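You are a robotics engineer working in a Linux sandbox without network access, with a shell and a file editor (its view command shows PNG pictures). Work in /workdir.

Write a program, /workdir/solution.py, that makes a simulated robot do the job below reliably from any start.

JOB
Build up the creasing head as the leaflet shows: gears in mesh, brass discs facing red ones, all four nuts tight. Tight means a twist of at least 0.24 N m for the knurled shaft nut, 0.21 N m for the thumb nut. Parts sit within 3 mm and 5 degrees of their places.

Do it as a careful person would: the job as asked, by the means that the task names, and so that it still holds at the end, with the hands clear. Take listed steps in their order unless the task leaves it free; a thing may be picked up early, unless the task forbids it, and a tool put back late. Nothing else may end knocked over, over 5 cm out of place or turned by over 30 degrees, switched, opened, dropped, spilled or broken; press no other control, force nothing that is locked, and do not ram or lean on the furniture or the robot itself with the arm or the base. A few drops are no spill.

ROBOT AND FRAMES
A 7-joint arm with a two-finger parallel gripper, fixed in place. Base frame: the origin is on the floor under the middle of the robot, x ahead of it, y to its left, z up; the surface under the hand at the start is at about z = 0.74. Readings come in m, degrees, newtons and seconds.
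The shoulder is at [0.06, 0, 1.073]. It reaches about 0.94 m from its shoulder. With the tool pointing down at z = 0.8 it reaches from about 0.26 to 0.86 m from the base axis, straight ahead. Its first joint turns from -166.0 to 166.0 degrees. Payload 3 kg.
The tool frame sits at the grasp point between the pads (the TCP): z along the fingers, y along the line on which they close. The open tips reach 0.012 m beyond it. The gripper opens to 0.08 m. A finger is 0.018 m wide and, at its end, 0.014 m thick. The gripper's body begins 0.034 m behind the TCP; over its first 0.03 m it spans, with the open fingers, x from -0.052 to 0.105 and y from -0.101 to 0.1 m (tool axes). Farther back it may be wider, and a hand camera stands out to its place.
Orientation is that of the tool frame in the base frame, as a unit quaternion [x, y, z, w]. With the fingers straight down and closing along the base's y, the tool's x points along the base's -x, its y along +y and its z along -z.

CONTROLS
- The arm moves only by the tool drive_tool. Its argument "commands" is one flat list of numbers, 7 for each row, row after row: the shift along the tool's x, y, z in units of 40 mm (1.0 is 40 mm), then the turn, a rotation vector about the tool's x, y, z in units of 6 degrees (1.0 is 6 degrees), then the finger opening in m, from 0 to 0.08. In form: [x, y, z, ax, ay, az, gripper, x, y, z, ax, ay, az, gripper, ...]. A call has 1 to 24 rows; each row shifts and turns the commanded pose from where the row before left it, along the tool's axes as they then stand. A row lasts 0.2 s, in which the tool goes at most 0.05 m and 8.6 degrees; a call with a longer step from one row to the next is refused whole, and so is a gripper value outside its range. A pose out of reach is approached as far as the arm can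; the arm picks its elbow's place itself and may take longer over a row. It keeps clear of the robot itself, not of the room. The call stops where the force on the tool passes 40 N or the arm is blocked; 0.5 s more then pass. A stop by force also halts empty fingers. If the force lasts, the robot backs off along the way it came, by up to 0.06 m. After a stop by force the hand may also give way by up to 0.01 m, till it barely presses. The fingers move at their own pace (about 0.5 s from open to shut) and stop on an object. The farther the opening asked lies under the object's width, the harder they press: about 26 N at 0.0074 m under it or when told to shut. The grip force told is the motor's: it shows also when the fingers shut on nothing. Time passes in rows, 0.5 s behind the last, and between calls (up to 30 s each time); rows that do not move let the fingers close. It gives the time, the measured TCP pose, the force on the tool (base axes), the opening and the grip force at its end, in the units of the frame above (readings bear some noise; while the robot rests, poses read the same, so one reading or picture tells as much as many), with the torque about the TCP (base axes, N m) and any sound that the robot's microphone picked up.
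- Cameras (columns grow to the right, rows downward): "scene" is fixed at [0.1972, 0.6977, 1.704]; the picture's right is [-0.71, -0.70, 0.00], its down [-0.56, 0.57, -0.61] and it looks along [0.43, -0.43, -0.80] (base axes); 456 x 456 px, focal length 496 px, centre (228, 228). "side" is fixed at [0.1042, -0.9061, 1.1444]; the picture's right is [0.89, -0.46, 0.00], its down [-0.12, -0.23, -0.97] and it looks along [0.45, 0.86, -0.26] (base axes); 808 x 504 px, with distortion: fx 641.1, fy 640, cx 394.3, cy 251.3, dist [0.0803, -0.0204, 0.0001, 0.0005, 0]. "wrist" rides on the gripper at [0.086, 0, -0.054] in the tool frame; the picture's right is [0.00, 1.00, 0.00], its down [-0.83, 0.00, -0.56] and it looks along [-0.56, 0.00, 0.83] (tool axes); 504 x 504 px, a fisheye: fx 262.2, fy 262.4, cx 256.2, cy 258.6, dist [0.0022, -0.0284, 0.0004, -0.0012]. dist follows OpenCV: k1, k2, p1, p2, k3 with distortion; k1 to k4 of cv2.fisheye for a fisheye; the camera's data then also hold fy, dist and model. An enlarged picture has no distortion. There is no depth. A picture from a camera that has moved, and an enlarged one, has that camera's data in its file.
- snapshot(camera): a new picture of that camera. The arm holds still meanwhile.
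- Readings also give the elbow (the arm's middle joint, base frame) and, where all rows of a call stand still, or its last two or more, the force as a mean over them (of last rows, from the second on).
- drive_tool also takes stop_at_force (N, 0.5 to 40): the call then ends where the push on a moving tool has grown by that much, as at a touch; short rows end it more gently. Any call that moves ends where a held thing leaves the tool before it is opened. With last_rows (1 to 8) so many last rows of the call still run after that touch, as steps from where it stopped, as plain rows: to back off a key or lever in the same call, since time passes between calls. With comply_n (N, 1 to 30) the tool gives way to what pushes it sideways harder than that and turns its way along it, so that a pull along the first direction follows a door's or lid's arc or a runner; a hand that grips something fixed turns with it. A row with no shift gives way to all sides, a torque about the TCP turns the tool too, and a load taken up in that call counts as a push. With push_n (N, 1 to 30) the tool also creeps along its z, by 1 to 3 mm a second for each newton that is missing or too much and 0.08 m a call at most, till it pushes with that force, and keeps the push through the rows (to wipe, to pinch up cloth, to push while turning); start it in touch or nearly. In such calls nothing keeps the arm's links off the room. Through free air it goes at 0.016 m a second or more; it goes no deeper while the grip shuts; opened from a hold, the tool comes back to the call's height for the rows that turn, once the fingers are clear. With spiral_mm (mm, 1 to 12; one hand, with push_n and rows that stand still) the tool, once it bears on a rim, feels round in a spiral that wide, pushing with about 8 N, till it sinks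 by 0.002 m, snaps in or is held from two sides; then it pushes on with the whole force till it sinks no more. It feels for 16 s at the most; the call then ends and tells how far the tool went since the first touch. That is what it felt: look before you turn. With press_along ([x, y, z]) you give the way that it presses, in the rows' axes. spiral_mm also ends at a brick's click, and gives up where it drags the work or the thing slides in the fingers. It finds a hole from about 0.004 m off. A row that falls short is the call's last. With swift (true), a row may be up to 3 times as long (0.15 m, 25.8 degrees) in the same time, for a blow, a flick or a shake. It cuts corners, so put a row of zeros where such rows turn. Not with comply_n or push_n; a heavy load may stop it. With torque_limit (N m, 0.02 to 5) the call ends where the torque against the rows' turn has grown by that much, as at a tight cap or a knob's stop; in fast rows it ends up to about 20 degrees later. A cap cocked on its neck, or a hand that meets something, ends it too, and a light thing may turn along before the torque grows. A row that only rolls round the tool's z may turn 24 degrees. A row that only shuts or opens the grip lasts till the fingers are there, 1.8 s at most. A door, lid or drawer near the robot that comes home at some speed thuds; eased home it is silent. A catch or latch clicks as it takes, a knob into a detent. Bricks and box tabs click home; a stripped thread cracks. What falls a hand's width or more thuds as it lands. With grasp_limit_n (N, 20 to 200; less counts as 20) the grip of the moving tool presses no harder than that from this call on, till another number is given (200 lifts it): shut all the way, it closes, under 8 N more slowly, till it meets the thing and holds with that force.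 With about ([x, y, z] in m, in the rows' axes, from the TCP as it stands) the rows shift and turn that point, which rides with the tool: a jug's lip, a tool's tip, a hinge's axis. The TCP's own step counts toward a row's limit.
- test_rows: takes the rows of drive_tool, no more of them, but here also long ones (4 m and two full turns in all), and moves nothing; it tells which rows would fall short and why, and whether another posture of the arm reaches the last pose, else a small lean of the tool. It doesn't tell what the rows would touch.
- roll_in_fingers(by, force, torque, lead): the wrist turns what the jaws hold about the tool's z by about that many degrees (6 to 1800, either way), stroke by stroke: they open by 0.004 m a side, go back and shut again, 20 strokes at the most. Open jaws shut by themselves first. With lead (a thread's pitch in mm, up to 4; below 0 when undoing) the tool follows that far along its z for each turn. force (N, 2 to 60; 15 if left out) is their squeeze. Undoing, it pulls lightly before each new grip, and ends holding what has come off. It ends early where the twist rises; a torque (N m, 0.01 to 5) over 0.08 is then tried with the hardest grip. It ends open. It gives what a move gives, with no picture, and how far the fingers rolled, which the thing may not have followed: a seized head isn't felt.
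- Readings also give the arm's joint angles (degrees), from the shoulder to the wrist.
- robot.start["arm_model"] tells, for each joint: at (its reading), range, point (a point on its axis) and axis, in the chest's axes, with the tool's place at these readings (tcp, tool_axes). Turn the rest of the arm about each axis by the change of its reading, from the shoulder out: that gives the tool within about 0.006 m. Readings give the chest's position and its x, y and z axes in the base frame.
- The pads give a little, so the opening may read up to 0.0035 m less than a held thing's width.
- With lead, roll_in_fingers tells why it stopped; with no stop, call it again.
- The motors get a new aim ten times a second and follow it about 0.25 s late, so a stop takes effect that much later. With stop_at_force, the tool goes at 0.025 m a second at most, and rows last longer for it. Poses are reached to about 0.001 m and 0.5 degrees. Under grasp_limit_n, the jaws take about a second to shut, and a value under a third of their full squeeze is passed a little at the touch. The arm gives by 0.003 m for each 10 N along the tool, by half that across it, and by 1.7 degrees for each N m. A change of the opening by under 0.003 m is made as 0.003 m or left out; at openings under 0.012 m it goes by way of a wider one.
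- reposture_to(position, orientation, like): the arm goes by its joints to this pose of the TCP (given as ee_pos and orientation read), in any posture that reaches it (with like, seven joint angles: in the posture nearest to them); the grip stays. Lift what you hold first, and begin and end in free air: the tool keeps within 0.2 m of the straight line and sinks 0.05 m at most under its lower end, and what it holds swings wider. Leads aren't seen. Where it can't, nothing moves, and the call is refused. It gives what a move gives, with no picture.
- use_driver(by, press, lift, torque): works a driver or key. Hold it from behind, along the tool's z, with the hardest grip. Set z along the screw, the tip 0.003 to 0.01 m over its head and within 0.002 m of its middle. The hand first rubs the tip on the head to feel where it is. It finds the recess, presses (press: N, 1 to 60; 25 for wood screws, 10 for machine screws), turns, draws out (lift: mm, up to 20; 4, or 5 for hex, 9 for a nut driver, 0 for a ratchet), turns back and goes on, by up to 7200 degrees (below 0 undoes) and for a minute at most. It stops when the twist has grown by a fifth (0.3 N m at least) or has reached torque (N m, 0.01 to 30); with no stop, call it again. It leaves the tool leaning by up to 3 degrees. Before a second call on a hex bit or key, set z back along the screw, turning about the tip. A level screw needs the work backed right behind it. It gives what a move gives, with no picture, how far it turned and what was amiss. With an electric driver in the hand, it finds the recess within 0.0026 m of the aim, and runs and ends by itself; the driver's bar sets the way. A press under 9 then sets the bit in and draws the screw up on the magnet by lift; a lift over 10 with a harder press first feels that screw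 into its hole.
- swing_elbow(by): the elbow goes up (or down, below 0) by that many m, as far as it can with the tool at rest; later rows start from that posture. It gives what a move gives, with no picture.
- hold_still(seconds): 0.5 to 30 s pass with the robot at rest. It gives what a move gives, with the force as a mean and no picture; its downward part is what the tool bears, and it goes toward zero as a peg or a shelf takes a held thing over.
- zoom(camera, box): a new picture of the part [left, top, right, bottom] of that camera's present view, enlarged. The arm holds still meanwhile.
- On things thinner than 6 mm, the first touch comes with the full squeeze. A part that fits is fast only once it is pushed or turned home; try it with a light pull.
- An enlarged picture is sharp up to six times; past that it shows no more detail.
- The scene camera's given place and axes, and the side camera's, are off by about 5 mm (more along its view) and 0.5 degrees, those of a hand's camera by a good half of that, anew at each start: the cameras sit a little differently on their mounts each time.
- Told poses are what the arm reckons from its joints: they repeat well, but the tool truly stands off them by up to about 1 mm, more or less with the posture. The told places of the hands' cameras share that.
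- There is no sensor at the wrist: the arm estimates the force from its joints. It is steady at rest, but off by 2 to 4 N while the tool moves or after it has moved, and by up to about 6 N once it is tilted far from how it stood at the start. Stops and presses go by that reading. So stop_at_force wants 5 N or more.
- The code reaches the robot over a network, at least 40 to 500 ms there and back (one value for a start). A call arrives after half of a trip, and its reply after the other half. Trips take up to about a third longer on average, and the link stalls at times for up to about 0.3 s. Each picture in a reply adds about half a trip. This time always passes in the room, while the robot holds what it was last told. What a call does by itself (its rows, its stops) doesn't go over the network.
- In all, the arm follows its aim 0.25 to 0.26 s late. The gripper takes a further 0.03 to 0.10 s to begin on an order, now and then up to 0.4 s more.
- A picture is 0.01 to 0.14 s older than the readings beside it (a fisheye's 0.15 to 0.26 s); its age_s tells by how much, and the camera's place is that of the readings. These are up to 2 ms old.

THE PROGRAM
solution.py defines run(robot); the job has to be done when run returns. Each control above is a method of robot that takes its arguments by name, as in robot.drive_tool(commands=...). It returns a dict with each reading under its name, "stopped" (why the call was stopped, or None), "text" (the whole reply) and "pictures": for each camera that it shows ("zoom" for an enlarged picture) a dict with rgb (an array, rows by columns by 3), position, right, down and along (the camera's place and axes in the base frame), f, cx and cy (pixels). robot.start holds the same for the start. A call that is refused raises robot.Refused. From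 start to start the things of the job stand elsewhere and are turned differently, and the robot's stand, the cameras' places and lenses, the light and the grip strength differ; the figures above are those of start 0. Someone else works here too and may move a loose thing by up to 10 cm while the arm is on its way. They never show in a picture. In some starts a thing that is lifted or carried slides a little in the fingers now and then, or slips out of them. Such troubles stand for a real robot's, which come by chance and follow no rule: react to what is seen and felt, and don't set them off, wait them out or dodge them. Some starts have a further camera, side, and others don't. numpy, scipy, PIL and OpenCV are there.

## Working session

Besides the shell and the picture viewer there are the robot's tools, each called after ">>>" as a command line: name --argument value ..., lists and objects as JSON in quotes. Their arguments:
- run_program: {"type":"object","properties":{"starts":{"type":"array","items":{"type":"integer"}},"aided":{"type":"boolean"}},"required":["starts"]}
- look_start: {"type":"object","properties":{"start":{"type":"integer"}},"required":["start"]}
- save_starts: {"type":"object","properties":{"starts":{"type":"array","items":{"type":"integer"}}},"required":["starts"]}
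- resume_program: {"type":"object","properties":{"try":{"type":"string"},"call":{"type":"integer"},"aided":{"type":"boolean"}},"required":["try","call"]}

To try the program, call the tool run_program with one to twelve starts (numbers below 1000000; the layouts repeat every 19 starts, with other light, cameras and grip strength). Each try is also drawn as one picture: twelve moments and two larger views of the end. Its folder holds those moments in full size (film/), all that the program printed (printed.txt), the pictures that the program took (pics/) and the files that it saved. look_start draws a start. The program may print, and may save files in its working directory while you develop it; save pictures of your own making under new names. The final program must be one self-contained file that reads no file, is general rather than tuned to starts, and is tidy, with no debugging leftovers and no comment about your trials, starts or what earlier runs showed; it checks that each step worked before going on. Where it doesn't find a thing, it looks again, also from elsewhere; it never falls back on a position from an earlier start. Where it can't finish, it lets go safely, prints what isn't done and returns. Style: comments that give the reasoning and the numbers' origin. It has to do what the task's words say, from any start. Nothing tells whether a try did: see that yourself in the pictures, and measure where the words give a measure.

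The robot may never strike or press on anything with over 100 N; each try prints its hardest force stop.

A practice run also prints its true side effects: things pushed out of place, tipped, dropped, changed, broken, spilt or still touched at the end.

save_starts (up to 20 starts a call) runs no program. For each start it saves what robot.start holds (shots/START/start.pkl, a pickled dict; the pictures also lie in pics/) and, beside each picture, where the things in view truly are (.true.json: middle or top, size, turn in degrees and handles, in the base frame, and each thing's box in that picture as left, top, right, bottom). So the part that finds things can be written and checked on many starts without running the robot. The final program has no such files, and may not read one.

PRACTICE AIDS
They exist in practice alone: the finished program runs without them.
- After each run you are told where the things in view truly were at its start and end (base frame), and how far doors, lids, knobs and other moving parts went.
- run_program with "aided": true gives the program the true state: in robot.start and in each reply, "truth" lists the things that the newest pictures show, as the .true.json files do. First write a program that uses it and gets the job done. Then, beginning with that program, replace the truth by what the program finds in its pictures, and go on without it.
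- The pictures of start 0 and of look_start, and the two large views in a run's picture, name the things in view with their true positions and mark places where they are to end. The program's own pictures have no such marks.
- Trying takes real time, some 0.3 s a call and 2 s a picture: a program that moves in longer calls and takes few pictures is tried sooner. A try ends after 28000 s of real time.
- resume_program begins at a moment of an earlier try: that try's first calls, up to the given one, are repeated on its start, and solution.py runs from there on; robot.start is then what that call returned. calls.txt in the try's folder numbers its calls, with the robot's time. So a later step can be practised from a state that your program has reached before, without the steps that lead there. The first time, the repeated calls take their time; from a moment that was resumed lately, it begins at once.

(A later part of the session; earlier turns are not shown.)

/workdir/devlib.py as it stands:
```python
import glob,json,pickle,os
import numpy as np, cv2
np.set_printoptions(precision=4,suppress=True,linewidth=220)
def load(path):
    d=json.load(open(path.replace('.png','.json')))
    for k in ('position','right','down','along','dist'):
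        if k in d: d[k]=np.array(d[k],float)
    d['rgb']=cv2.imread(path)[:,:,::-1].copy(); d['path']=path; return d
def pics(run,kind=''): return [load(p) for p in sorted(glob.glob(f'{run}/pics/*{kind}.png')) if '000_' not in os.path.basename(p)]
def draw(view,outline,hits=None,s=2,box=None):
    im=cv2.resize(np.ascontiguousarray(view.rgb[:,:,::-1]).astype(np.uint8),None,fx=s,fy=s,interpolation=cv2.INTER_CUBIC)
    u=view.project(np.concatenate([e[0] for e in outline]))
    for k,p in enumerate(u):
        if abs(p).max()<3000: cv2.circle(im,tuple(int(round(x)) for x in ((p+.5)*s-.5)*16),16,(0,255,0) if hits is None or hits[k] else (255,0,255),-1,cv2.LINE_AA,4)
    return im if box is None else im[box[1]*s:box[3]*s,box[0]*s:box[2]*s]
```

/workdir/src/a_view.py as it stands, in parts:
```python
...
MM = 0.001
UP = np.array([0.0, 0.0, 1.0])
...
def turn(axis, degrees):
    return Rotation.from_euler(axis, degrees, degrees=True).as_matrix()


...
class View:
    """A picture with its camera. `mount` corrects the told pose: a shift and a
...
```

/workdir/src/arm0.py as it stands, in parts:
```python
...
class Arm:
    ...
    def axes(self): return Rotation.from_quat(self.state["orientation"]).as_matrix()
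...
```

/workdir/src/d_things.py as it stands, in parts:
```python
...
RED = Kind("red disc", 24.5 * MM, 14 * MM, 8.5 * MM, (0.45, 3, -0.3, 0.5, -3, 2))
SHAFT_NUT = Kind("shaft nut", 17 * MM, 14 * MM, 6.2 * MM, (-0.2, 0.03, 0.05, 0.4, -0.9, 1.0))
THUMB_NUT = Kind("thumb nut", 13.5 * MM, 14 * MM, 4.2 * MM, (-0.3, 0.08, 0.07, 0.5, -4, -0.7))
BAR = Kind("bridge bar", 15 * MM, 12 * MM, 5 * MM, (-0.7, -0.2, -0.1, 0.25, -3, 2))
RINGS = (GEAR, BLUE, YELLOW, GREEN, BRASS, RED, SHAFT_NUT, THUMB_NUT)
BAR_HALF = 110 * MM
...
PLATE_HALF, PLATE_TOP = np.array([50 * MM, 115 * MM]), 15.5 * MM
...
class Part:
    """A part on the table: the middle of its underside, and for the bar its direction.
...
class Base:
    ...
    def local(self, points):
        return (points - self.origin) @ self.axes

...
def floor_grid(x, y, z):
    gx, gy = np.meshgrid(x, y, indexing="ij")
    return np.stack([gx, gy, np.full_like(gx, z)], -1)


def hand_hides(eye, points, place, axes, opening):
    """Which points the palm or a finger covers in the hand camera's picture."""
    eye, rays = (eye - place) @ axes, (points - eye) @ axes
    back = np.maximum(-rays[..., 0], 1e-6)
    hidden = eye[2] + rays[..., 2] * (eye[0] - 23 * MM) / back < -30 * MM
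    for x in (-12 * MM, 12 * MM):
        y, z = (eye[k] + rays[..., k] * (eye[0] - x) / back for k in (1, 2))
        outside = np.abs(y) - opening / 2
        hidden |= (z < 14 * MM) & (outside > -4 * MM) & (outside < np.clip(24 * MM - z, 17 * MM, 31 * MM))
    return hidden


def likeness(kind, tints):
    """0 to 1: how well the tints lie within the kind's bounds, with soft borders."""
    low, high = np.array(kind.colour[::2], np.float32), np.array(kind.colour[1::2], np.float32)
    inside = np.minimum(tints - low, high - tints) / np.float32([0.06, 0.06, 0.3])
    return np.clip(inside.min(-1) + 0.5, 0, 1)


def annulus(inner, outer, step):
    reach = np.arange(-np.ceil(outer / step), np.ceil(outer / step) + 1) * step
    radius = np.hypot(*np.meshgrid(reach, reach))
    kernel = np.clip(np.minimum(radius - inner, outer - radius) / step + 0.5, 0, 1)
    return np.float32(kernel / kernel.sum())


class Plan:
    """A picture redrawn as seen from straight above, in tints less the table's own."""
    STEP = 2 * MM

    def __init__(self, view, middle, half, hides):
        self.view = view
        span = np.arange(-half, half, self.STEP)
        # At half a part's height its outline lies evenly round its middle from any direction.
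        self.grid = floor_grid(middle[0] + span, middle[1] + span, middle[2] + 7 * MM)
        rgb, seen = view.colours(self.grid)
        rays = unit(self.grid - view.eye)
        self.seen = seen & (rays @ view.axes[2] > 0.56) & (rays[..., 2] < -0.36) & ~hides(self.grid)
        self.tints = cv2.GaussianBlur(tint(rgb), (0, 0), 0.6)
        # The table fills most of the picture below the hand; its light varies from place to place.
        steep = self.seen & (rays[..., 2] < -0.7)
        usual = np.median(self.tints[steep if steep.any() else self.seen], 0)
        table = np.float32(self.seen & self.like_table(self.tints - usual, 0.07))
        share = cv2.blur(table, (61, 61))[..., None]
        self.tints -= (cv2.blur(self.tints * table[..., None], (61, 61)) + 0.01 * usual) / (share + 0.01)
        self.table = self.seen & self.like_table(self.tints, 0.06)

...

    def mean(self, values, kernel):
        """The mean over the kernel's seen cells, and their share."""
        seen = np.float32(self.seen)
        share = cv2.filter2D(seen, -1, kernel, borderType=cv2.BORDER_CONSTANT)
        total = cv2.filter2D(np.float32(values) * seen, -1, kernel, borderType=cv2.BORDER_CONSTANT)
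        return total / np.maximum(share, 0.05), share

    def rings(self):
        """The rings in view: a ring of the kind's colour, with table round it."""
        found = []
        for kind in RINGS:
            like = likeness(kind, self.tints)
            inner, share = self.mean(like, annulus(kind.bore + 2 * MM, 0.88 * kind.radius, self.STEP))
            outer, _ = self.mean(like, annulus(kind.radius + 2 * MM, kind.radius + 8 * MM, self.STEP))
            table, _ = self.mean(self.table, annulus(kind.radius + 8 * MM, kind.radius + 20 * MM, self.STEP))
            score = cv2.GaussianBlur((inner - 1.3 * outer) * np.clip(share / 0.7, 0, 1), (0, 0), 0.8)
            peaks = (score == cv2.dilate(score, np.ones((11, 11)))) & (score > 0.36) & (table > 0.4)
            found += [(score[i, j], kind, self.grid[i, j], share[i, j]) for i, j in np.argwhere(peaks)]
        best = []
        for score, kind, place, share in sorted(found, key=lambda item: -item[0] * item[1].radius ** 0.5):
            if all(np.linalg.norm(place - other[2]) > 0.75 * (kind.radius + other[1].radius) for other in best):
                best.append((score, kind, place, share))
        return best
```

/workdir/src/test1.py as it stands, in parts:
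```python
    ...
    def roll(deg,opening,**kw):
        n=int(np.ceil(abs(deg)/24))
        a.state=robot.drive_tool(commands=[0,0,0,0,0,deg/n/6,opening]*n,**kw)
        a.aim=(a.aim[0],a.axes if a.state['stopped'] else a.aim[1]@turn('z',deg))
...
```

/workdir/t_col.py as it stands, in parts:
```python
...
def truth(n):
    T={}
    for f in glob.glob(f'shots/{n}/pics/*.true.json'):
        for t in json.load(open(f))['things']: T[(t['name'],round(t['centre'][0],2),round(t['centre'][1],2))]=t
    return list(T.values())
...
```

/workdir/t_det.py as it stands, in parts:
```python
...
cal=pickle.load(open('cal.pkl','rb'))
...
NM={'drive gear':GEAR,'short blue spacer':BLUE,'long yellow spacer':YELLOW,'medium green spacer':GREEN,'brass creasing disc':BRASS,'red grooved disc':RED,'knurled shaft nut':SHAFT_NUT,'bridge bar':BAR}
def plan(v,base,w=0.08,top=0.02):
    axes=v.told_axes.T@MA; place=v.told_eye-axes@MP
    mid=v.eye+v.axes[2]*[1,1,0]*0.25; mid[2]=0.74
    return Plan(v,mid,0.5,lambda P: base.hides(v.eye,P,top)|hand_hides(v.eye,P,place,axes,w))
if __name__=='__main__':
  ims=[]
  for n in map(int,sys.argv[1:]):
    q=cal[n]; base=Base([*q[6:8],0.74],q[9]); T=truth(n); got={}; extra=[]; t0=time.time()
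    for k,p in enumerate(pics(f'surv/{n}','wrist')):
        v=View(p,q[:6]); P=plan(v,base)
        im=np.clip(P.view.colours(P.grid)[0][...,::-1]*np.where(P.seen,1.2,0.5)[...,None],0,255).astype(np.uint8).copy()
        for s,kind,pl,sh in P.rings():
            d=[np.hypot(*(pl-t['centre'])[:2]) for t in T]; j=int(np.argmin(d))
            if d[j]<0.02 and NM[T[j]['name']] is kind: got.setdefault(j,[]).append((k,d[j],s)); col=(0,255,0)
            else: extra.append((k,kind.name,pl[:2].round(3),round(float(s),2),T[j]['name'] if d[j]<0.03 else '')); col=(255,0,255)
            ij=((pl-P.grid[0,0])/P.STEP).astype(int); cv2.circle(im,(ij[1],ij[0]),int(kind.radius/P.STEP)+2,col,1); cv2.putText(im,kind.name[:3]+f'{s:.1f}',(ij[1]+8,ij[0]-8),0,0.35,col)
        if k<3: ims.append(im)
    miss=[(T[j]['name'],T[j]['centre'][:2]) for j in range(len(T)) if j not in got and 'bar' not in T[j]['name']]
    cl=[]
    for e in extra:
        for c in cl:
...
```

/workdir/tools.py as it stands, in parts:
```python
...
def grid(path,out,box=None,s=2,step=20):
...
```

View /workdir/v/a.png

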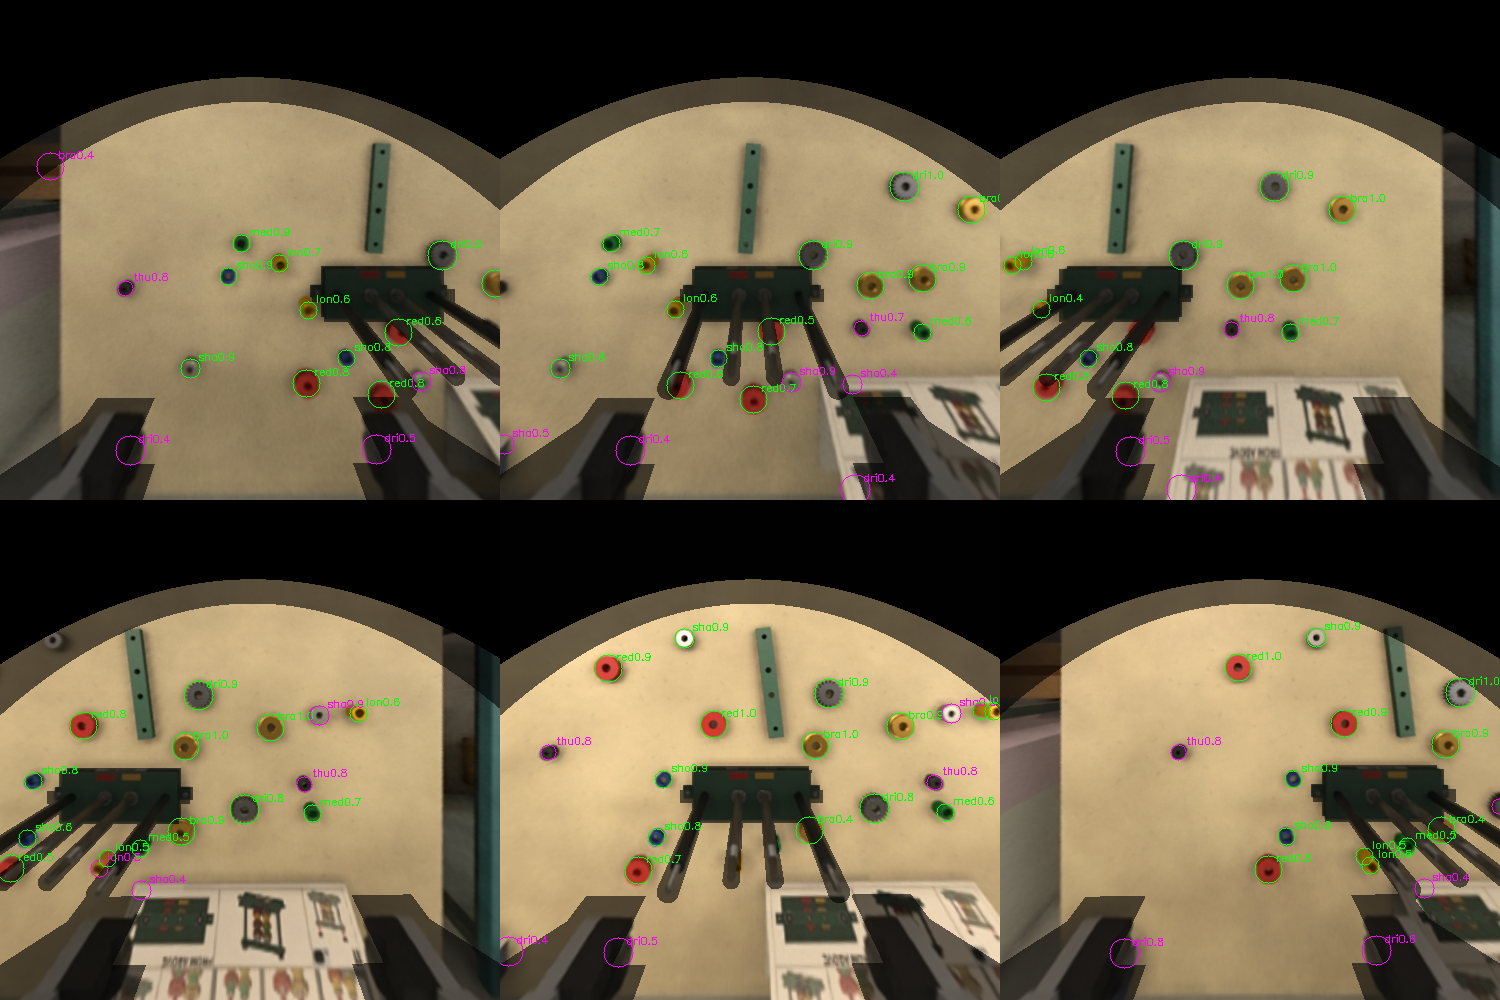

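```bash
cd /workdir && python3 - <<'EOF'
s=open('src/d_things.py').read()
s=s.replace("for x in (-12 * MM, 12 * MM):","for x in np.linspace(-12, 12, 5) * MM:").replace("(outside > -4 * MM)","(outside > -5 * MM)")
s=s.replace("(-0.2, 0.03, 0.05, 0.4, -0.9, 1.0)","(-0.2, 0.03, 0.05, 0.4, -1.0, 1.0)").replace("(-0.3, 0.08, 0.07, 0.5, -4, -0.7)","(-0.3, 0.08, 0.07, 0.5, -4, -0.45)")
i=s.index("    def rings(self):")
s=s[:i]+'''    def match(self, kind, like, cell):
        """Slides the ring's outline, drawn out as its height shows from here, round a cell.
        Gives the best score and the ring's place."""
        slant = (self.grid[cell] - self.view.eye)[:2] / (self.view.eye[2] - self.grid[cell][2])
        foot, top = -self.LEVEL * slant, (kind.height - self.LEVEL) * slant
        size = int((kind.radius + np.linalg.norm(top)) / self.STEP) + 6
        offsets = floor_grid(*[np.arange(-size, size + 1) * self.STEP] * 2, 0.0)[..., :2]
        share = np.clip((offsets - foot) @ (top - foot) / max(np.sum((top - foot) ** 2), 1e-9), 0, 1)
        out = np.linalg.norm(offsets - foot - share[..., None] * (top - foot), axis=-1) - kind.radius
        body = (out < -2 * MM) & (np.linalg.norm(offsets - top, axis=-1) > kind.bore + 1 * MM)
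        rim = (out > 2 * MM) & (out < 7 * MM)
        window = tuple(slice(max(c - size - 10, 0), c + size + 11) for c in cell)
        inner, seen = self.mean(like, body, window)
        outer, seen_rim = self.mean(self.table, rim, window)
        score = inner * outer * np.clip(seen / 0.8, 0, 1) * np.clip(seen_rim / 0.6, 0, 1)
        score = cv2.GaussianBlur(score, (0, 0), 0.8)
        score *= np.linalg.norm(self.grid[window] - self.grid[cell], axis=-1) < 20 * MM
        best = np.unravel_index(np.argmax(score), score.shape)
        return score[best], self.grid[window][best] - self.LEVEL * UP

    def doubt(self, place, score):
        """About how far off a place found in this picture is: a pixel's span, more if it fits badly."""
        ray = place - self.view.eye
        return (ray @ ray / -ray[2] / self.view.focal[0] + 0.5 * MM) / score ** 2

    def rings(self):
        """The rings in view: patches of a kind's colour and size, with bare table round them."""
        found = []
        for kind in RINGS:
            like = likeness(kind, self.tints)
            inner, share = self.mean(like, annulus(kind.bore, 0.9 * kind.radius, self.STEP))
            outer, _ = self.mean(like, annulus(kind.radius + 2 * MM, kind.radius + 8 * MM, self.STEP))
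            rough = cv2.GaussianBlur((inner - outer) * np.clip(share / 0.7, 0, 1), (0, 0), 0.8)
            for cell in np.argwhere((rough == cv2.dilate(rough, np.ones((15, 15)))) & (rough > 0.35)):
                score, place = self.match(kind, like, tuple(cell))
                if score > 0.6:
                    found.append(Part(kind, place, self.doubt(place, score)))
        return distinct(found)

    def bars(self):
        """The bar, if all of it is in view."""
        like = np.uint8((likeness(BAR, self.tints) > 0.5) & self.seen)
        count, labels, stats, _ = cv2.connectedComponentsWithStats(like)
        found = []
        for label in np.flatnonzero(stats[1:count, 4] * self.STEP ** 2 > 0.8 * BAR_HALF * 2 * BAR.radius) + 1:
            points = self.grid[labels == label]
            middle = points.mean(0)
            along, across = np.linalg.svd(points - middle, full_matrices=False)[2][:2]
            ends, sides = (np.percentile((points - middle) @ way, [0.3, 99.7]) for way in (along, across))
            if abs(np.ptp(ends) - 2 * BAR_HALF - 5 * MM) < 15 * MM and np.ptp(sides) < 55 * MM:
                place = middle + ends.mean() * along - self.LEVEL * UP
                found.append(Part(BAR, place, self.doubt(place, 0.8), np.degrees(np.arctan2(along[1], along[0]))))
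        return found

    def paper_edge(self, back):
        """Points where, going the way `back`, the table gives way to white paper."""
        paper = self.seen & (self.tints[..., 1] > 0.06) & (self.tints[..., 2] > -0.35)
        paper &= np.abs(self.tints[..., 0] + 0.05) < 0.1
        before = np.roll(self.table, np.rint(back[:2] * 3).astype(int), (0, 1))
        return self.grid[paper & before]


def distinct(parts):
    """Of parts found at one place, the surest."""
    kept = []
    for part in sorted(parts, key=lambda part: part.doubt):
        if all(np.linalg.norm(part.place - other.place) > 0.7 * (part.kind.radius + other.kind.radius)
               for other in kept):
            kept.append(part)
    return kept


def find_leaflet(plans, base):
    """Points on the leaflet's face, from its lower edge: the line with the longest run of white
    paper behind bare table. It is an A3 sheet that leans back by 30 degrees."""
    edge = base.local(np.concatenate([plan.paper_edge(base.axes[:, 0]) for plan in plans]))
    best = (0, None)
    for yaw in np.arange(-20, 21):
        x, y = (edge @ turn("z", yaw)).T[:2]
        votes, xs, ys = np.histogram2d(x, y, [np.arange(0.06, 0.42, 3 * MM), np.arange(-0.8, 0.8, 10 * MM)])
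        runs = cv2.blur(np.float32(votes >= 3), (42, 1), borderType=cv2.BORDER_CONSTANT)
        runs = cv2.GaussianBlur(runs, (3, 3), 0)
        i, j = np.unravel_index(np.argmax(runs), runs.shape)
        if runs[i, j] > best[0]:
            best = (runs[i, j], Base(base.origin + turn("z", base.yaw + yaw) @ [xs[i], ys[j], 0], base.yaw + yaw))
    return best
'''
s=s.replace("    STEP = 2 * MM\n","    STEP = 2 * MM\n    LEVEL = 7 * MM      # half the height of most parts: there they show in place from any side\n")
s=s.replace("        # At half a part's height its outline lies evenly round its middle from any direction.\n","").replace("middle[2] + 7 * MM)","middle[2] + self.LEVEL)")
i=s.index("    def mean(self"); j=s.index("    def match(")
s=s[:i]+'''    def mean(self, values, kernel, window=np.s_[:, :]):
        """The mean over the kernel's seen cells, and their share."""
        seen, kernel = np.float32(self.seen[window]), np.float32(kernel / kernel.sum())
        share = cv2.filter2D(seen, -1, kernel, borderType=cv2.BORDER_CONSTANT)
        total = cv2.filter2D(values[window] * seen, -1, kernel, borderType=cv2.BORDER_CONSTANT)
        return total / np.maximum(share, 0.05), share

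'''+s[j:]
s=s.replace('''    kernel = np.clip(np.minimum(radius - inner, outer - radius) / step + 0.5, 0, 1)
    return np.float32(kernel / kernel.sum())''','''    return np.clip(np.minimum(radius - inner, outer - radius) / step + 0.5, 0, 1)''')
open('src/d_things.py','w').write(s)
s=open('t_det.py').read()
i=s.index("if __name__")
s=s[:i]+'''if __name__=='__main__':
  ims=[]; OUT={}
  for n in map(int,sys.argv[1:]):
    q=cal[n]; base=Base([*q[6:8],q[8]-PLATE_TOP],q[9]); T=truth(n); t0=time.time(); parts=[]; plans=[]
    for k,p in enumerate(pics(f'surv/{n}','wrist')):
        v=View(p,q[:6]); P=plan(v,base); plans.append(P); parts+=P.rings()+P.bars()
    parts=distinct(parts); sc,leaf=find_leaflet(plans,base); OUT[n]=([(p.kind.name,p.place,p.doubt,p.yaw) for p in parts],(leaf.origin,leaf.yaw))
    err=[]; miss=[]
    for t in T:
        d=min([np.hypot(*(p.place-t['centre'])[:2]) for p in parts if p.kind is NM[t['name']]]+[1]); err.append(d)
        if d>0.008: miss.append((t['name'],round(d,3)))
    cnt={k.name:[round(p.doubt*1000,1) for p in parts if p.kind is k] for k in RINGS+(BAR,)}
    odd={k:[float(x) for x in v] for k,v in cnt.items() if len(v)!=(3 if 'disc' in k else 1 if 'bar' in k else 2)}
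    print(n,f'{time.time()-t0:.1f}s err mean {np.mean(err)*1000:.1f} max {max(err)*1000:.1f} doubt {max(p.doubt for p in parts)*1000:.1f}',miss,odd,f'leaf {sc:.2f}',base.local(leaf.origin)[:2].round(3),round(leaf.yaw-base.yaw))
  if len(OUT)==19: pickle.dump(OUT,open('parts.pkl','wb'))
'''
s=s.replace("mid[2]=0.74","mid[2]=base.origin[2]").replace("Plan(v,mid,0.5,","Plan(v,mid,0.45,").replace("*0.25;","*0.2;")
open('t_det.py','w').write(s)
EOF
python3 t_det.py $(seq 0 18)
```

```text
0 6.1s err mean 2.0 max 4.8 doubt 9.0 [] {'shaft nut': [2.2, 4.3, 5.6, 9.0]} leaf 0.97 [ 0.414 -0.11 ] 0
1 6.3s err mean 1.2 max 3.8 doubt 5.2 [] {'shaft nut': [2.5, 2.5, 4.0]} leaf 0.97 [0.179 0.233] 1
2 5.5s err mean 1.5 max 3.0 doubt 5.0 [] {} leaf 0.97 [0.194 0.223] -2
3 5.5s err mean 1.2 max 2.1 doubt 10.9 [] {} leaf 0.97 [0.165 0.232] 7
4 6.4s err mean 1.5 max 3.1 doubt 10.5 [] {'shaft nut': [2.0, 2.4, 4.6, 10.5]} leaf 0.97 [0.156 0.323] 1
5 4.7s err mean 2.0 max 4.3 doubt 6.4 [] {'shaft nut': [2.2, 4.2, 6.4]} leaf 0.95 [0.408 0.01 ] 0
6 4.5s err mean 1.5 max 3.4 doubt 10.6 [] {'shaft nut': [2.2, 3.2, 10.6]} leaf 0.97 [0.176 0.238] -4
7 5.4s err mean 19.4 max 286.2 doubt 9.7 [('drive gear', np.float64(0.286))] {'drive gear': [3.7], 'shaft nut': [2.2, 4.0, 9.7]} leaf 0.96 [0.182 0.273] 4
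8 6.9s err mean 1.9 max 4.0 doubt 7.4 [] {'shaft nut': [2.3, 3.0, 4.7]} leaf 0.98 [0.408 0.05 ] 0
9 5.4s err mean 1.3 max 3.3 doubt 9.0 [] {} leaf 0.96 [0.195 0.26 ] 0
10 4.7s err mean 1.4 max 3.2 doubt 10.4 [] {'shaft nut': [2.3, 2.9, 9.5, 10.4]} leaf 0.95 [0.181 0.333] 4
11 4.7s err mean 1.5 max 3.3 doubt 15.0 [] {'shaft nut': [2.3, 2.4, 15.0]} leaf 0.95 [0.178 0.246] 2
12 4.5s err mean 1.6 max 2.8 doubt 7.6 [] {} leaf 0.91 [0.198 0.24 ] 0
13 4.6s err mean 1.8 max 3.5 doubt 5.5 [] {} leaf 0.96 [0.184 0.243] 4
14 5.4s err mean 1.2 max 1.9 doubt 9.6 [] {} leaf 0.96 [0.189 0.24 ] 3
15 5.4s err mean 1.2 max 2.5 doubt 5.5 [] {} leaf 0.97 [0.2   0.234] 1
16 5.6s err mean 1.6 max 2.5 doubt 9.5 [] {'shaft nut': [4.2, 4.4, 9.5]} leaf 0.97 [0.161 0.213] 1
17 5.1s err mean 2.1 max 5.2 doubt 6.1 [] {} leaf 0.97 [0.202 0.274] 1
18 4.8s err mean 1.2 max 2.1 doubt 9.0 [] {'shaft nut': [1.9, 2.0, 9.0]} leaf 0.99 [ 0.408 -0.05 ] 0
```

```bash
cd /workdir && ls && ls src && wc -l src/*.py && cat src/a_view.py src/b_edges.py src/find0.py
```

```text
cal.pkl
devlib.py
lib0.py
mont.py
parts.pkl
pics
runs
shots
solution.py
src
start0
surv
t_base.py
t_body.py
t_cal.py
t_col.py
t_det.py
t_fing.py
t_leaf.py
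t_x.py
tools.py
v
a_view.py
arm0.py
b_edges.py
c_body.py
d_things.py
dev.py
find0.py
test1.py
test2.py
   82 src/a_view.py
   36 src/arm0.py
  101 src/b_edges.py
   73 src/c_body.py
  224 src/d_things.py
   28 src/dev.py
   29 src/find0.py
   38 src/test1.py
   12 src/test2.py
  623 total
import time
from dataclasses import dataclass

import cv2
import numpy as np
from scipy.ndimage import gaussian_filter1d
from scipy.spatial.transform import Rotation

MM = 0.001
UP = np.array([0.0, 0.0, 1.0])


def unit(v):
    return v / np.maximum(np.linalg.norm(v, axis=-1, keepdims=True), 1e-12)


def turn(axis, degrees):
    return Rotation.from_euler(axis, degrees, degrees=True).as_matrix()


def wrap(degrees, period=360.0):
    return (degrees + period / 2) % period - period / 2


class View:
    """A picture with its camera. `mount` corrects the told pose: a shift and a
    rotation vector, both in the camera's own axes."""

    def __init__(self, picture, mount=None):
        self.picture = picture
        self.rgb = np.asarray(picture["rgb"], np.float32)
        self.focal = np.array([picture["f"], picture.get("fy", picture["f"])], float)
        # Pixel k spans k..k+1 in the told figures, but OpenCV puts its middle at k.
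        self.centre = np.array([picture["cx"], picture["cy"]], float) - 0.5
        self.model = picture.get("model")
        self.dist = np.asarray(picture.get("dist", np.zeros(5)), float)
        told = np.array([picture["right"], picture["down"], picture["along"]], float)
        self.told_axes = Rotation.from_matrix(told).as_matrix()
        self.told_eye = np.array(picture["position"], float)
        self.set_mount(np.zeros(6) if mount is None else mount)

    def set_mount(self, mount):
        self.eye = self.told_eye + mount[:3] @ self.told_axes
        self.axes = Rotation.from_rotvec(mount[3:]).as_matrix() @ self.told_axes

    def project(self, points):
        """Pixels of points in the base frame; far outside for what the lens can't see."""
        q = (np.asarray(points, float) - self.eye) @ self.axes.T
        k = self.dist
        if self.model == "fisheye":
            off = np.maximum(np.hypot(q[..., 0], q[..., 1]), 1e-9)
            angle = np.arctan2(off, q[..., 2])
            a2 = angle ** 2
            gain = angle * (1 + a2 * (k[0] + a2 * (k[1] + a2 * (k[2] + a2 * k[3])))) / off
            seen = angle < 1.08
        else:
            gain = 1 / np.maximum(q[..., 2], 1e-6)
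            r2 = np.minimum((q[..., 0] ** 2 + q[..., 1] ** 2) * gain ** 2, 9.0)
            seen = r2 < (2.0 if self.model else 9.0)
            gain = gain * (1 + r2 * (k[0] + r2 * k[1]))
        return np.where(seen[..., None], q[..., :2] * gain[..., None] * self.focal + self.centre, -1e4)

    def holds(self, pixels, margin=1.0):
        size = np.array(self.rgb.shape[1::-1]) - 1
        return np.all((pixels >= margin) & (pixels <= size - margin), axis=-1)

    def sample(self, pixels):
        grid = np.asarray(pixels, np.float32)
        grid = grid[None] if grid.ndim == 2 else grid
        colours = cv2.remap(self.rgb, grid, None, cv2.INTER_LINEAR, borderMode=cv2.BORDER_REPLICATE)
        return colours.reshape(np.shape(pixels)[:-1] + (3,))

    def colours(self, points):
        """The colours at points in the base frame, and which of them are in the picture."""
        pixels = self.project(points)
        return self.sample(pixels), self.holds(pixels)


def tint(rgb):
    """Log red/green, log blue/green and log brightness: light and colour cast only shift these."""
    log = np.log(np.maximum(rgb, 0) + 6.0)
    return np.stack([log[..., 0] - log[..., 1], log[..., 2] - log[..., 1], log.mean(-1)], -1)


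# ---------------------------------------------------------------- fitting outlines
# An outline is a list of (points, tangents, outward, key): sample points on an edge, the
# edge's direction, the way out of the body, and the RGB direction in which the colour
# should change on the way out (None: any change counts).

BRIGHTER = np.ones(3) / np.sqrt(3)
LESS_RED = np.array([-0.9, 0.3, 0.3])


def segment(start, end, outward, key=None, count=8):
    start, end = np.asarray(start, float), np.asarray(end, float)
    points = start + np.linspace(0.12, 0.88, count)[:, None] * (end - start)
    return points, np.tile(unit(end - start), (count, 1)), np.tile(outward, (count, 1)), key


def arc(middle, radius, angles, key=None, axes=np.eye(3)):
    """Part of a circle round the z of `axes`; a negative radius is the rim of a hole."""
    cos, sin = np.cos(angles)[:, None], np.sin(angles)[:, None]
    radial = cos * axes[:, 0] + sin * axes[:, 1]
    return middle + abs(radius) * radial, cos * axes[:, 1] - sin * axes[:, 0], np.sign(radius) * radial, key


def flanks(foot, radius, low, high, eye, key=None, count=12):
    """The two lines where an upright cylinder ends as seen from `eye`."""
    towards = (eye - foot) * [1, 1, 0]
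    sine = min(radius / np.linalg.norm(towards), 0.95)
    towards = unit(towards)
    lines = []
    for side in (-1, 1):
        out = sine * towards + side * np.sqrt(1 - sine ** 2) * np.cross(UP, towards)
        lines.append(segment(foot + radius * out + low * UP, foot + radius * out + high * UP, out, key, count))
    return lines


def in_picture(view, outline):
    """Each sample's pixel, the outward normal there, and its colour key."""
    points, tangents, outward = (np.concatenate([edge[k] for edge in outline]) for k in range(3))
    keys = np.concatenate([np.broadcast_to(np.zeros(3) if edge[3] is None else edge[3], edge[0].shape)
                           for edge in outline])
    pixels = view.project(points)
    along = unit(view.project(points + 1e-4 * tangents) - pixels)
    normals = np.stack([along[:, 1], -along[:, 0]], 1)
    normals *= np.sign(np.sum(normals * (view.project(points + 1e-4 * outward) - pixels), 1))[:, None]
    return pixels, normals, keys


def edge_profiles(view, pixels, normals, keys, reach):
    """How sharply the colour changes at each offset (px) along each normal."""
    offsets = np.arange(-np.ceil(reach) - 1, np.ceil(reach) + 1.25, 0.5)
    line = pixels[:, None] + offsets[:, None] * normals[:, None]
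    across = np.stack([-normals[:, 1], normals[:, 0]], 1)[:, None]
    rgb = sum(view.sample(line + shift * across) for shift in (-1, 0, 1)) / 3
    slope = gaussian_filter1d(rgb, 2.0, axis=1, order=1, mode="nearest")
    keyed = np.einsum("nok,nk->no", slope, keys)
    return offsets, np.where(keys.any(1)[:, None], np.maximum(keyed, 0), np.linalg.norm(slope, axis=2))


def find_edges(view, outline, reach):
    """The pixels of the picture's edges nearest the outline, their normals and weights."""
    pixels, normals, keys = in_picture(view, outline)
    offsets, strength = edge_profiles(view, pixels, normals, keys, reach)
    inner = strength[:, 1:-1]
    peaks = (inner > strength[:, :-2]) & (inner >= strength[:, 2:])
    best = np.argmax(inner * peaks * np.exp(-(offsets[1:-1] / reach) ** 2), 1)
    row = np.arange(len(best))
    left, top, right = (strength[row, best + k] for k in range(3))
    offset = offsets[best + 1] + 0.25 * (left - right) / np.minimum(left - 2 * top + right, -1e-6)
    # The grain makes slopes of about 0.5 grey levels a step; from 3 on an edge counts fully.
    weight = np.clip((top - 0.5) / 2.5, 0, 1) * peaks[row, best] * view.holds(pixels, 3)
    return pixels + np.clip(offset, -reach, reach)[:, None] * normals, normals, weight


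def fit_outlines(model, guess, spread, reaches):
    """Moves the parameters till the outlines of model(parameters), a list of (view, outline),
    lie on the pictures' edges. `spread` is how far each may be expected off its guess.
    Gives the parameters and, for each view, which samples found their edge."""
    guess, spread = np.asarray(guess, float), np.asarray(spread, float)
    scaled = np.zeros(len(guess))

    def misses(values):
        return np.concatenate([
            np.sum((view.project(np.concatenate([edge[0] for edge in outline])) - target) * normals, 1)
            for (view, outline), (target, normals, _) in zip(model(guess + spread * values), found)])

    for reach in reaches:
        found = [find_edges(view, outline, reach) for view, outline in model(guess + spread * scaled)]
        trust = np.concatenate([weight for _, _, weight in found])
        miss = misses(scaled)
        slopes = np.stack([(misses(scaled + 1e-3 * row) - miss) / 1e-3 for row in np.eye(len(guess))], 1)
        slopes[trust == 0] = 0
        step = np.zeros(len(guess))
        for _ in range(8):
            # Edges of other things are outliers: their weight falls off with the miss.
            weight = trust / (1 + ((miss + slopes @ step) / (0.3 * reach)) ** 2) ** 2
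            normal = (slopes.T * weight) @ slopes + np.eye(len(guess))
            step = np.linalg.solve(normal, -(slopes.T * weight) @ miss - scaled)
        scaled += step
    hits = (np.abs(misses(scaled)) < 0.6 * reaches[-1]) & (trust > 0.2)
    return guess + spread * scaled, np.split(hits, np.cumsum([len(f[2]) for f in found])[:-1])
def floor_grid(x, y, z):
    gx, gy = np.meshgrid(x, y, indexing="ij")
    return np.stack([gx, gy, np.full_like(gx, z)], -1)

def blobs(mask, grid, least, most):
    count, _, stats, middles = cv2.connectedComponentsWithStats(mask.astype(np.uint8))
    step = grid[1, 0, 0] - grid[0, 0, 0]
    return [grid[0, 0] + np.array([m[1], m[0], 0]) * step for s, m in zip(stats[1:], middles[1:]) if least <= s[4] * step ** 2 <= most]

def spot_base(view, z):
    grid = floor_grid(np.arange(-0.3, 1.1, 0.002), np.arange(-1.0, 1.0, 0.002), z)
    rgb, seen = view.colours(grid)
    t = tint(rgb)
    reds = blobs(seen & (t[..., 0] > 0.5), grid, 1e-4, 9e-4)
    yellows = blobs(seen & (t[..., 1] < -0.55) & (t[..., 0] > 0.1) & (t[..., 0] < 0.5), grid, 1e-4, 9e-4)
    plate = floor_grid(np.linspace(-0.025, 0.04, 8), np.linspace(-0.1, 0.1, 25), 0).reshape(-1, 3)
    best = (0.35, None)
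    for red in reds:
        for yellow in yellows:
            span = yellow - red
            if 0.04 < np.linalg.norm(span) < 0.06:
                yaw = np.degrees(np.arctan2(-span[0], span[1]))
                middle = (red + yellow) / 2 + turn("z", yaw) @ [0.04, 0, 0]
                rgb, seen = view.colours(middle + plate @ turn("z", yaw).T)
                t = tint(rgb)
                share = np.mean(seen & (t[:, 0] < -0.12) & (t[:, 1] < -0.05))
                if share > best[0]:
                    best = (share, (middle, yaw))
    return best
```

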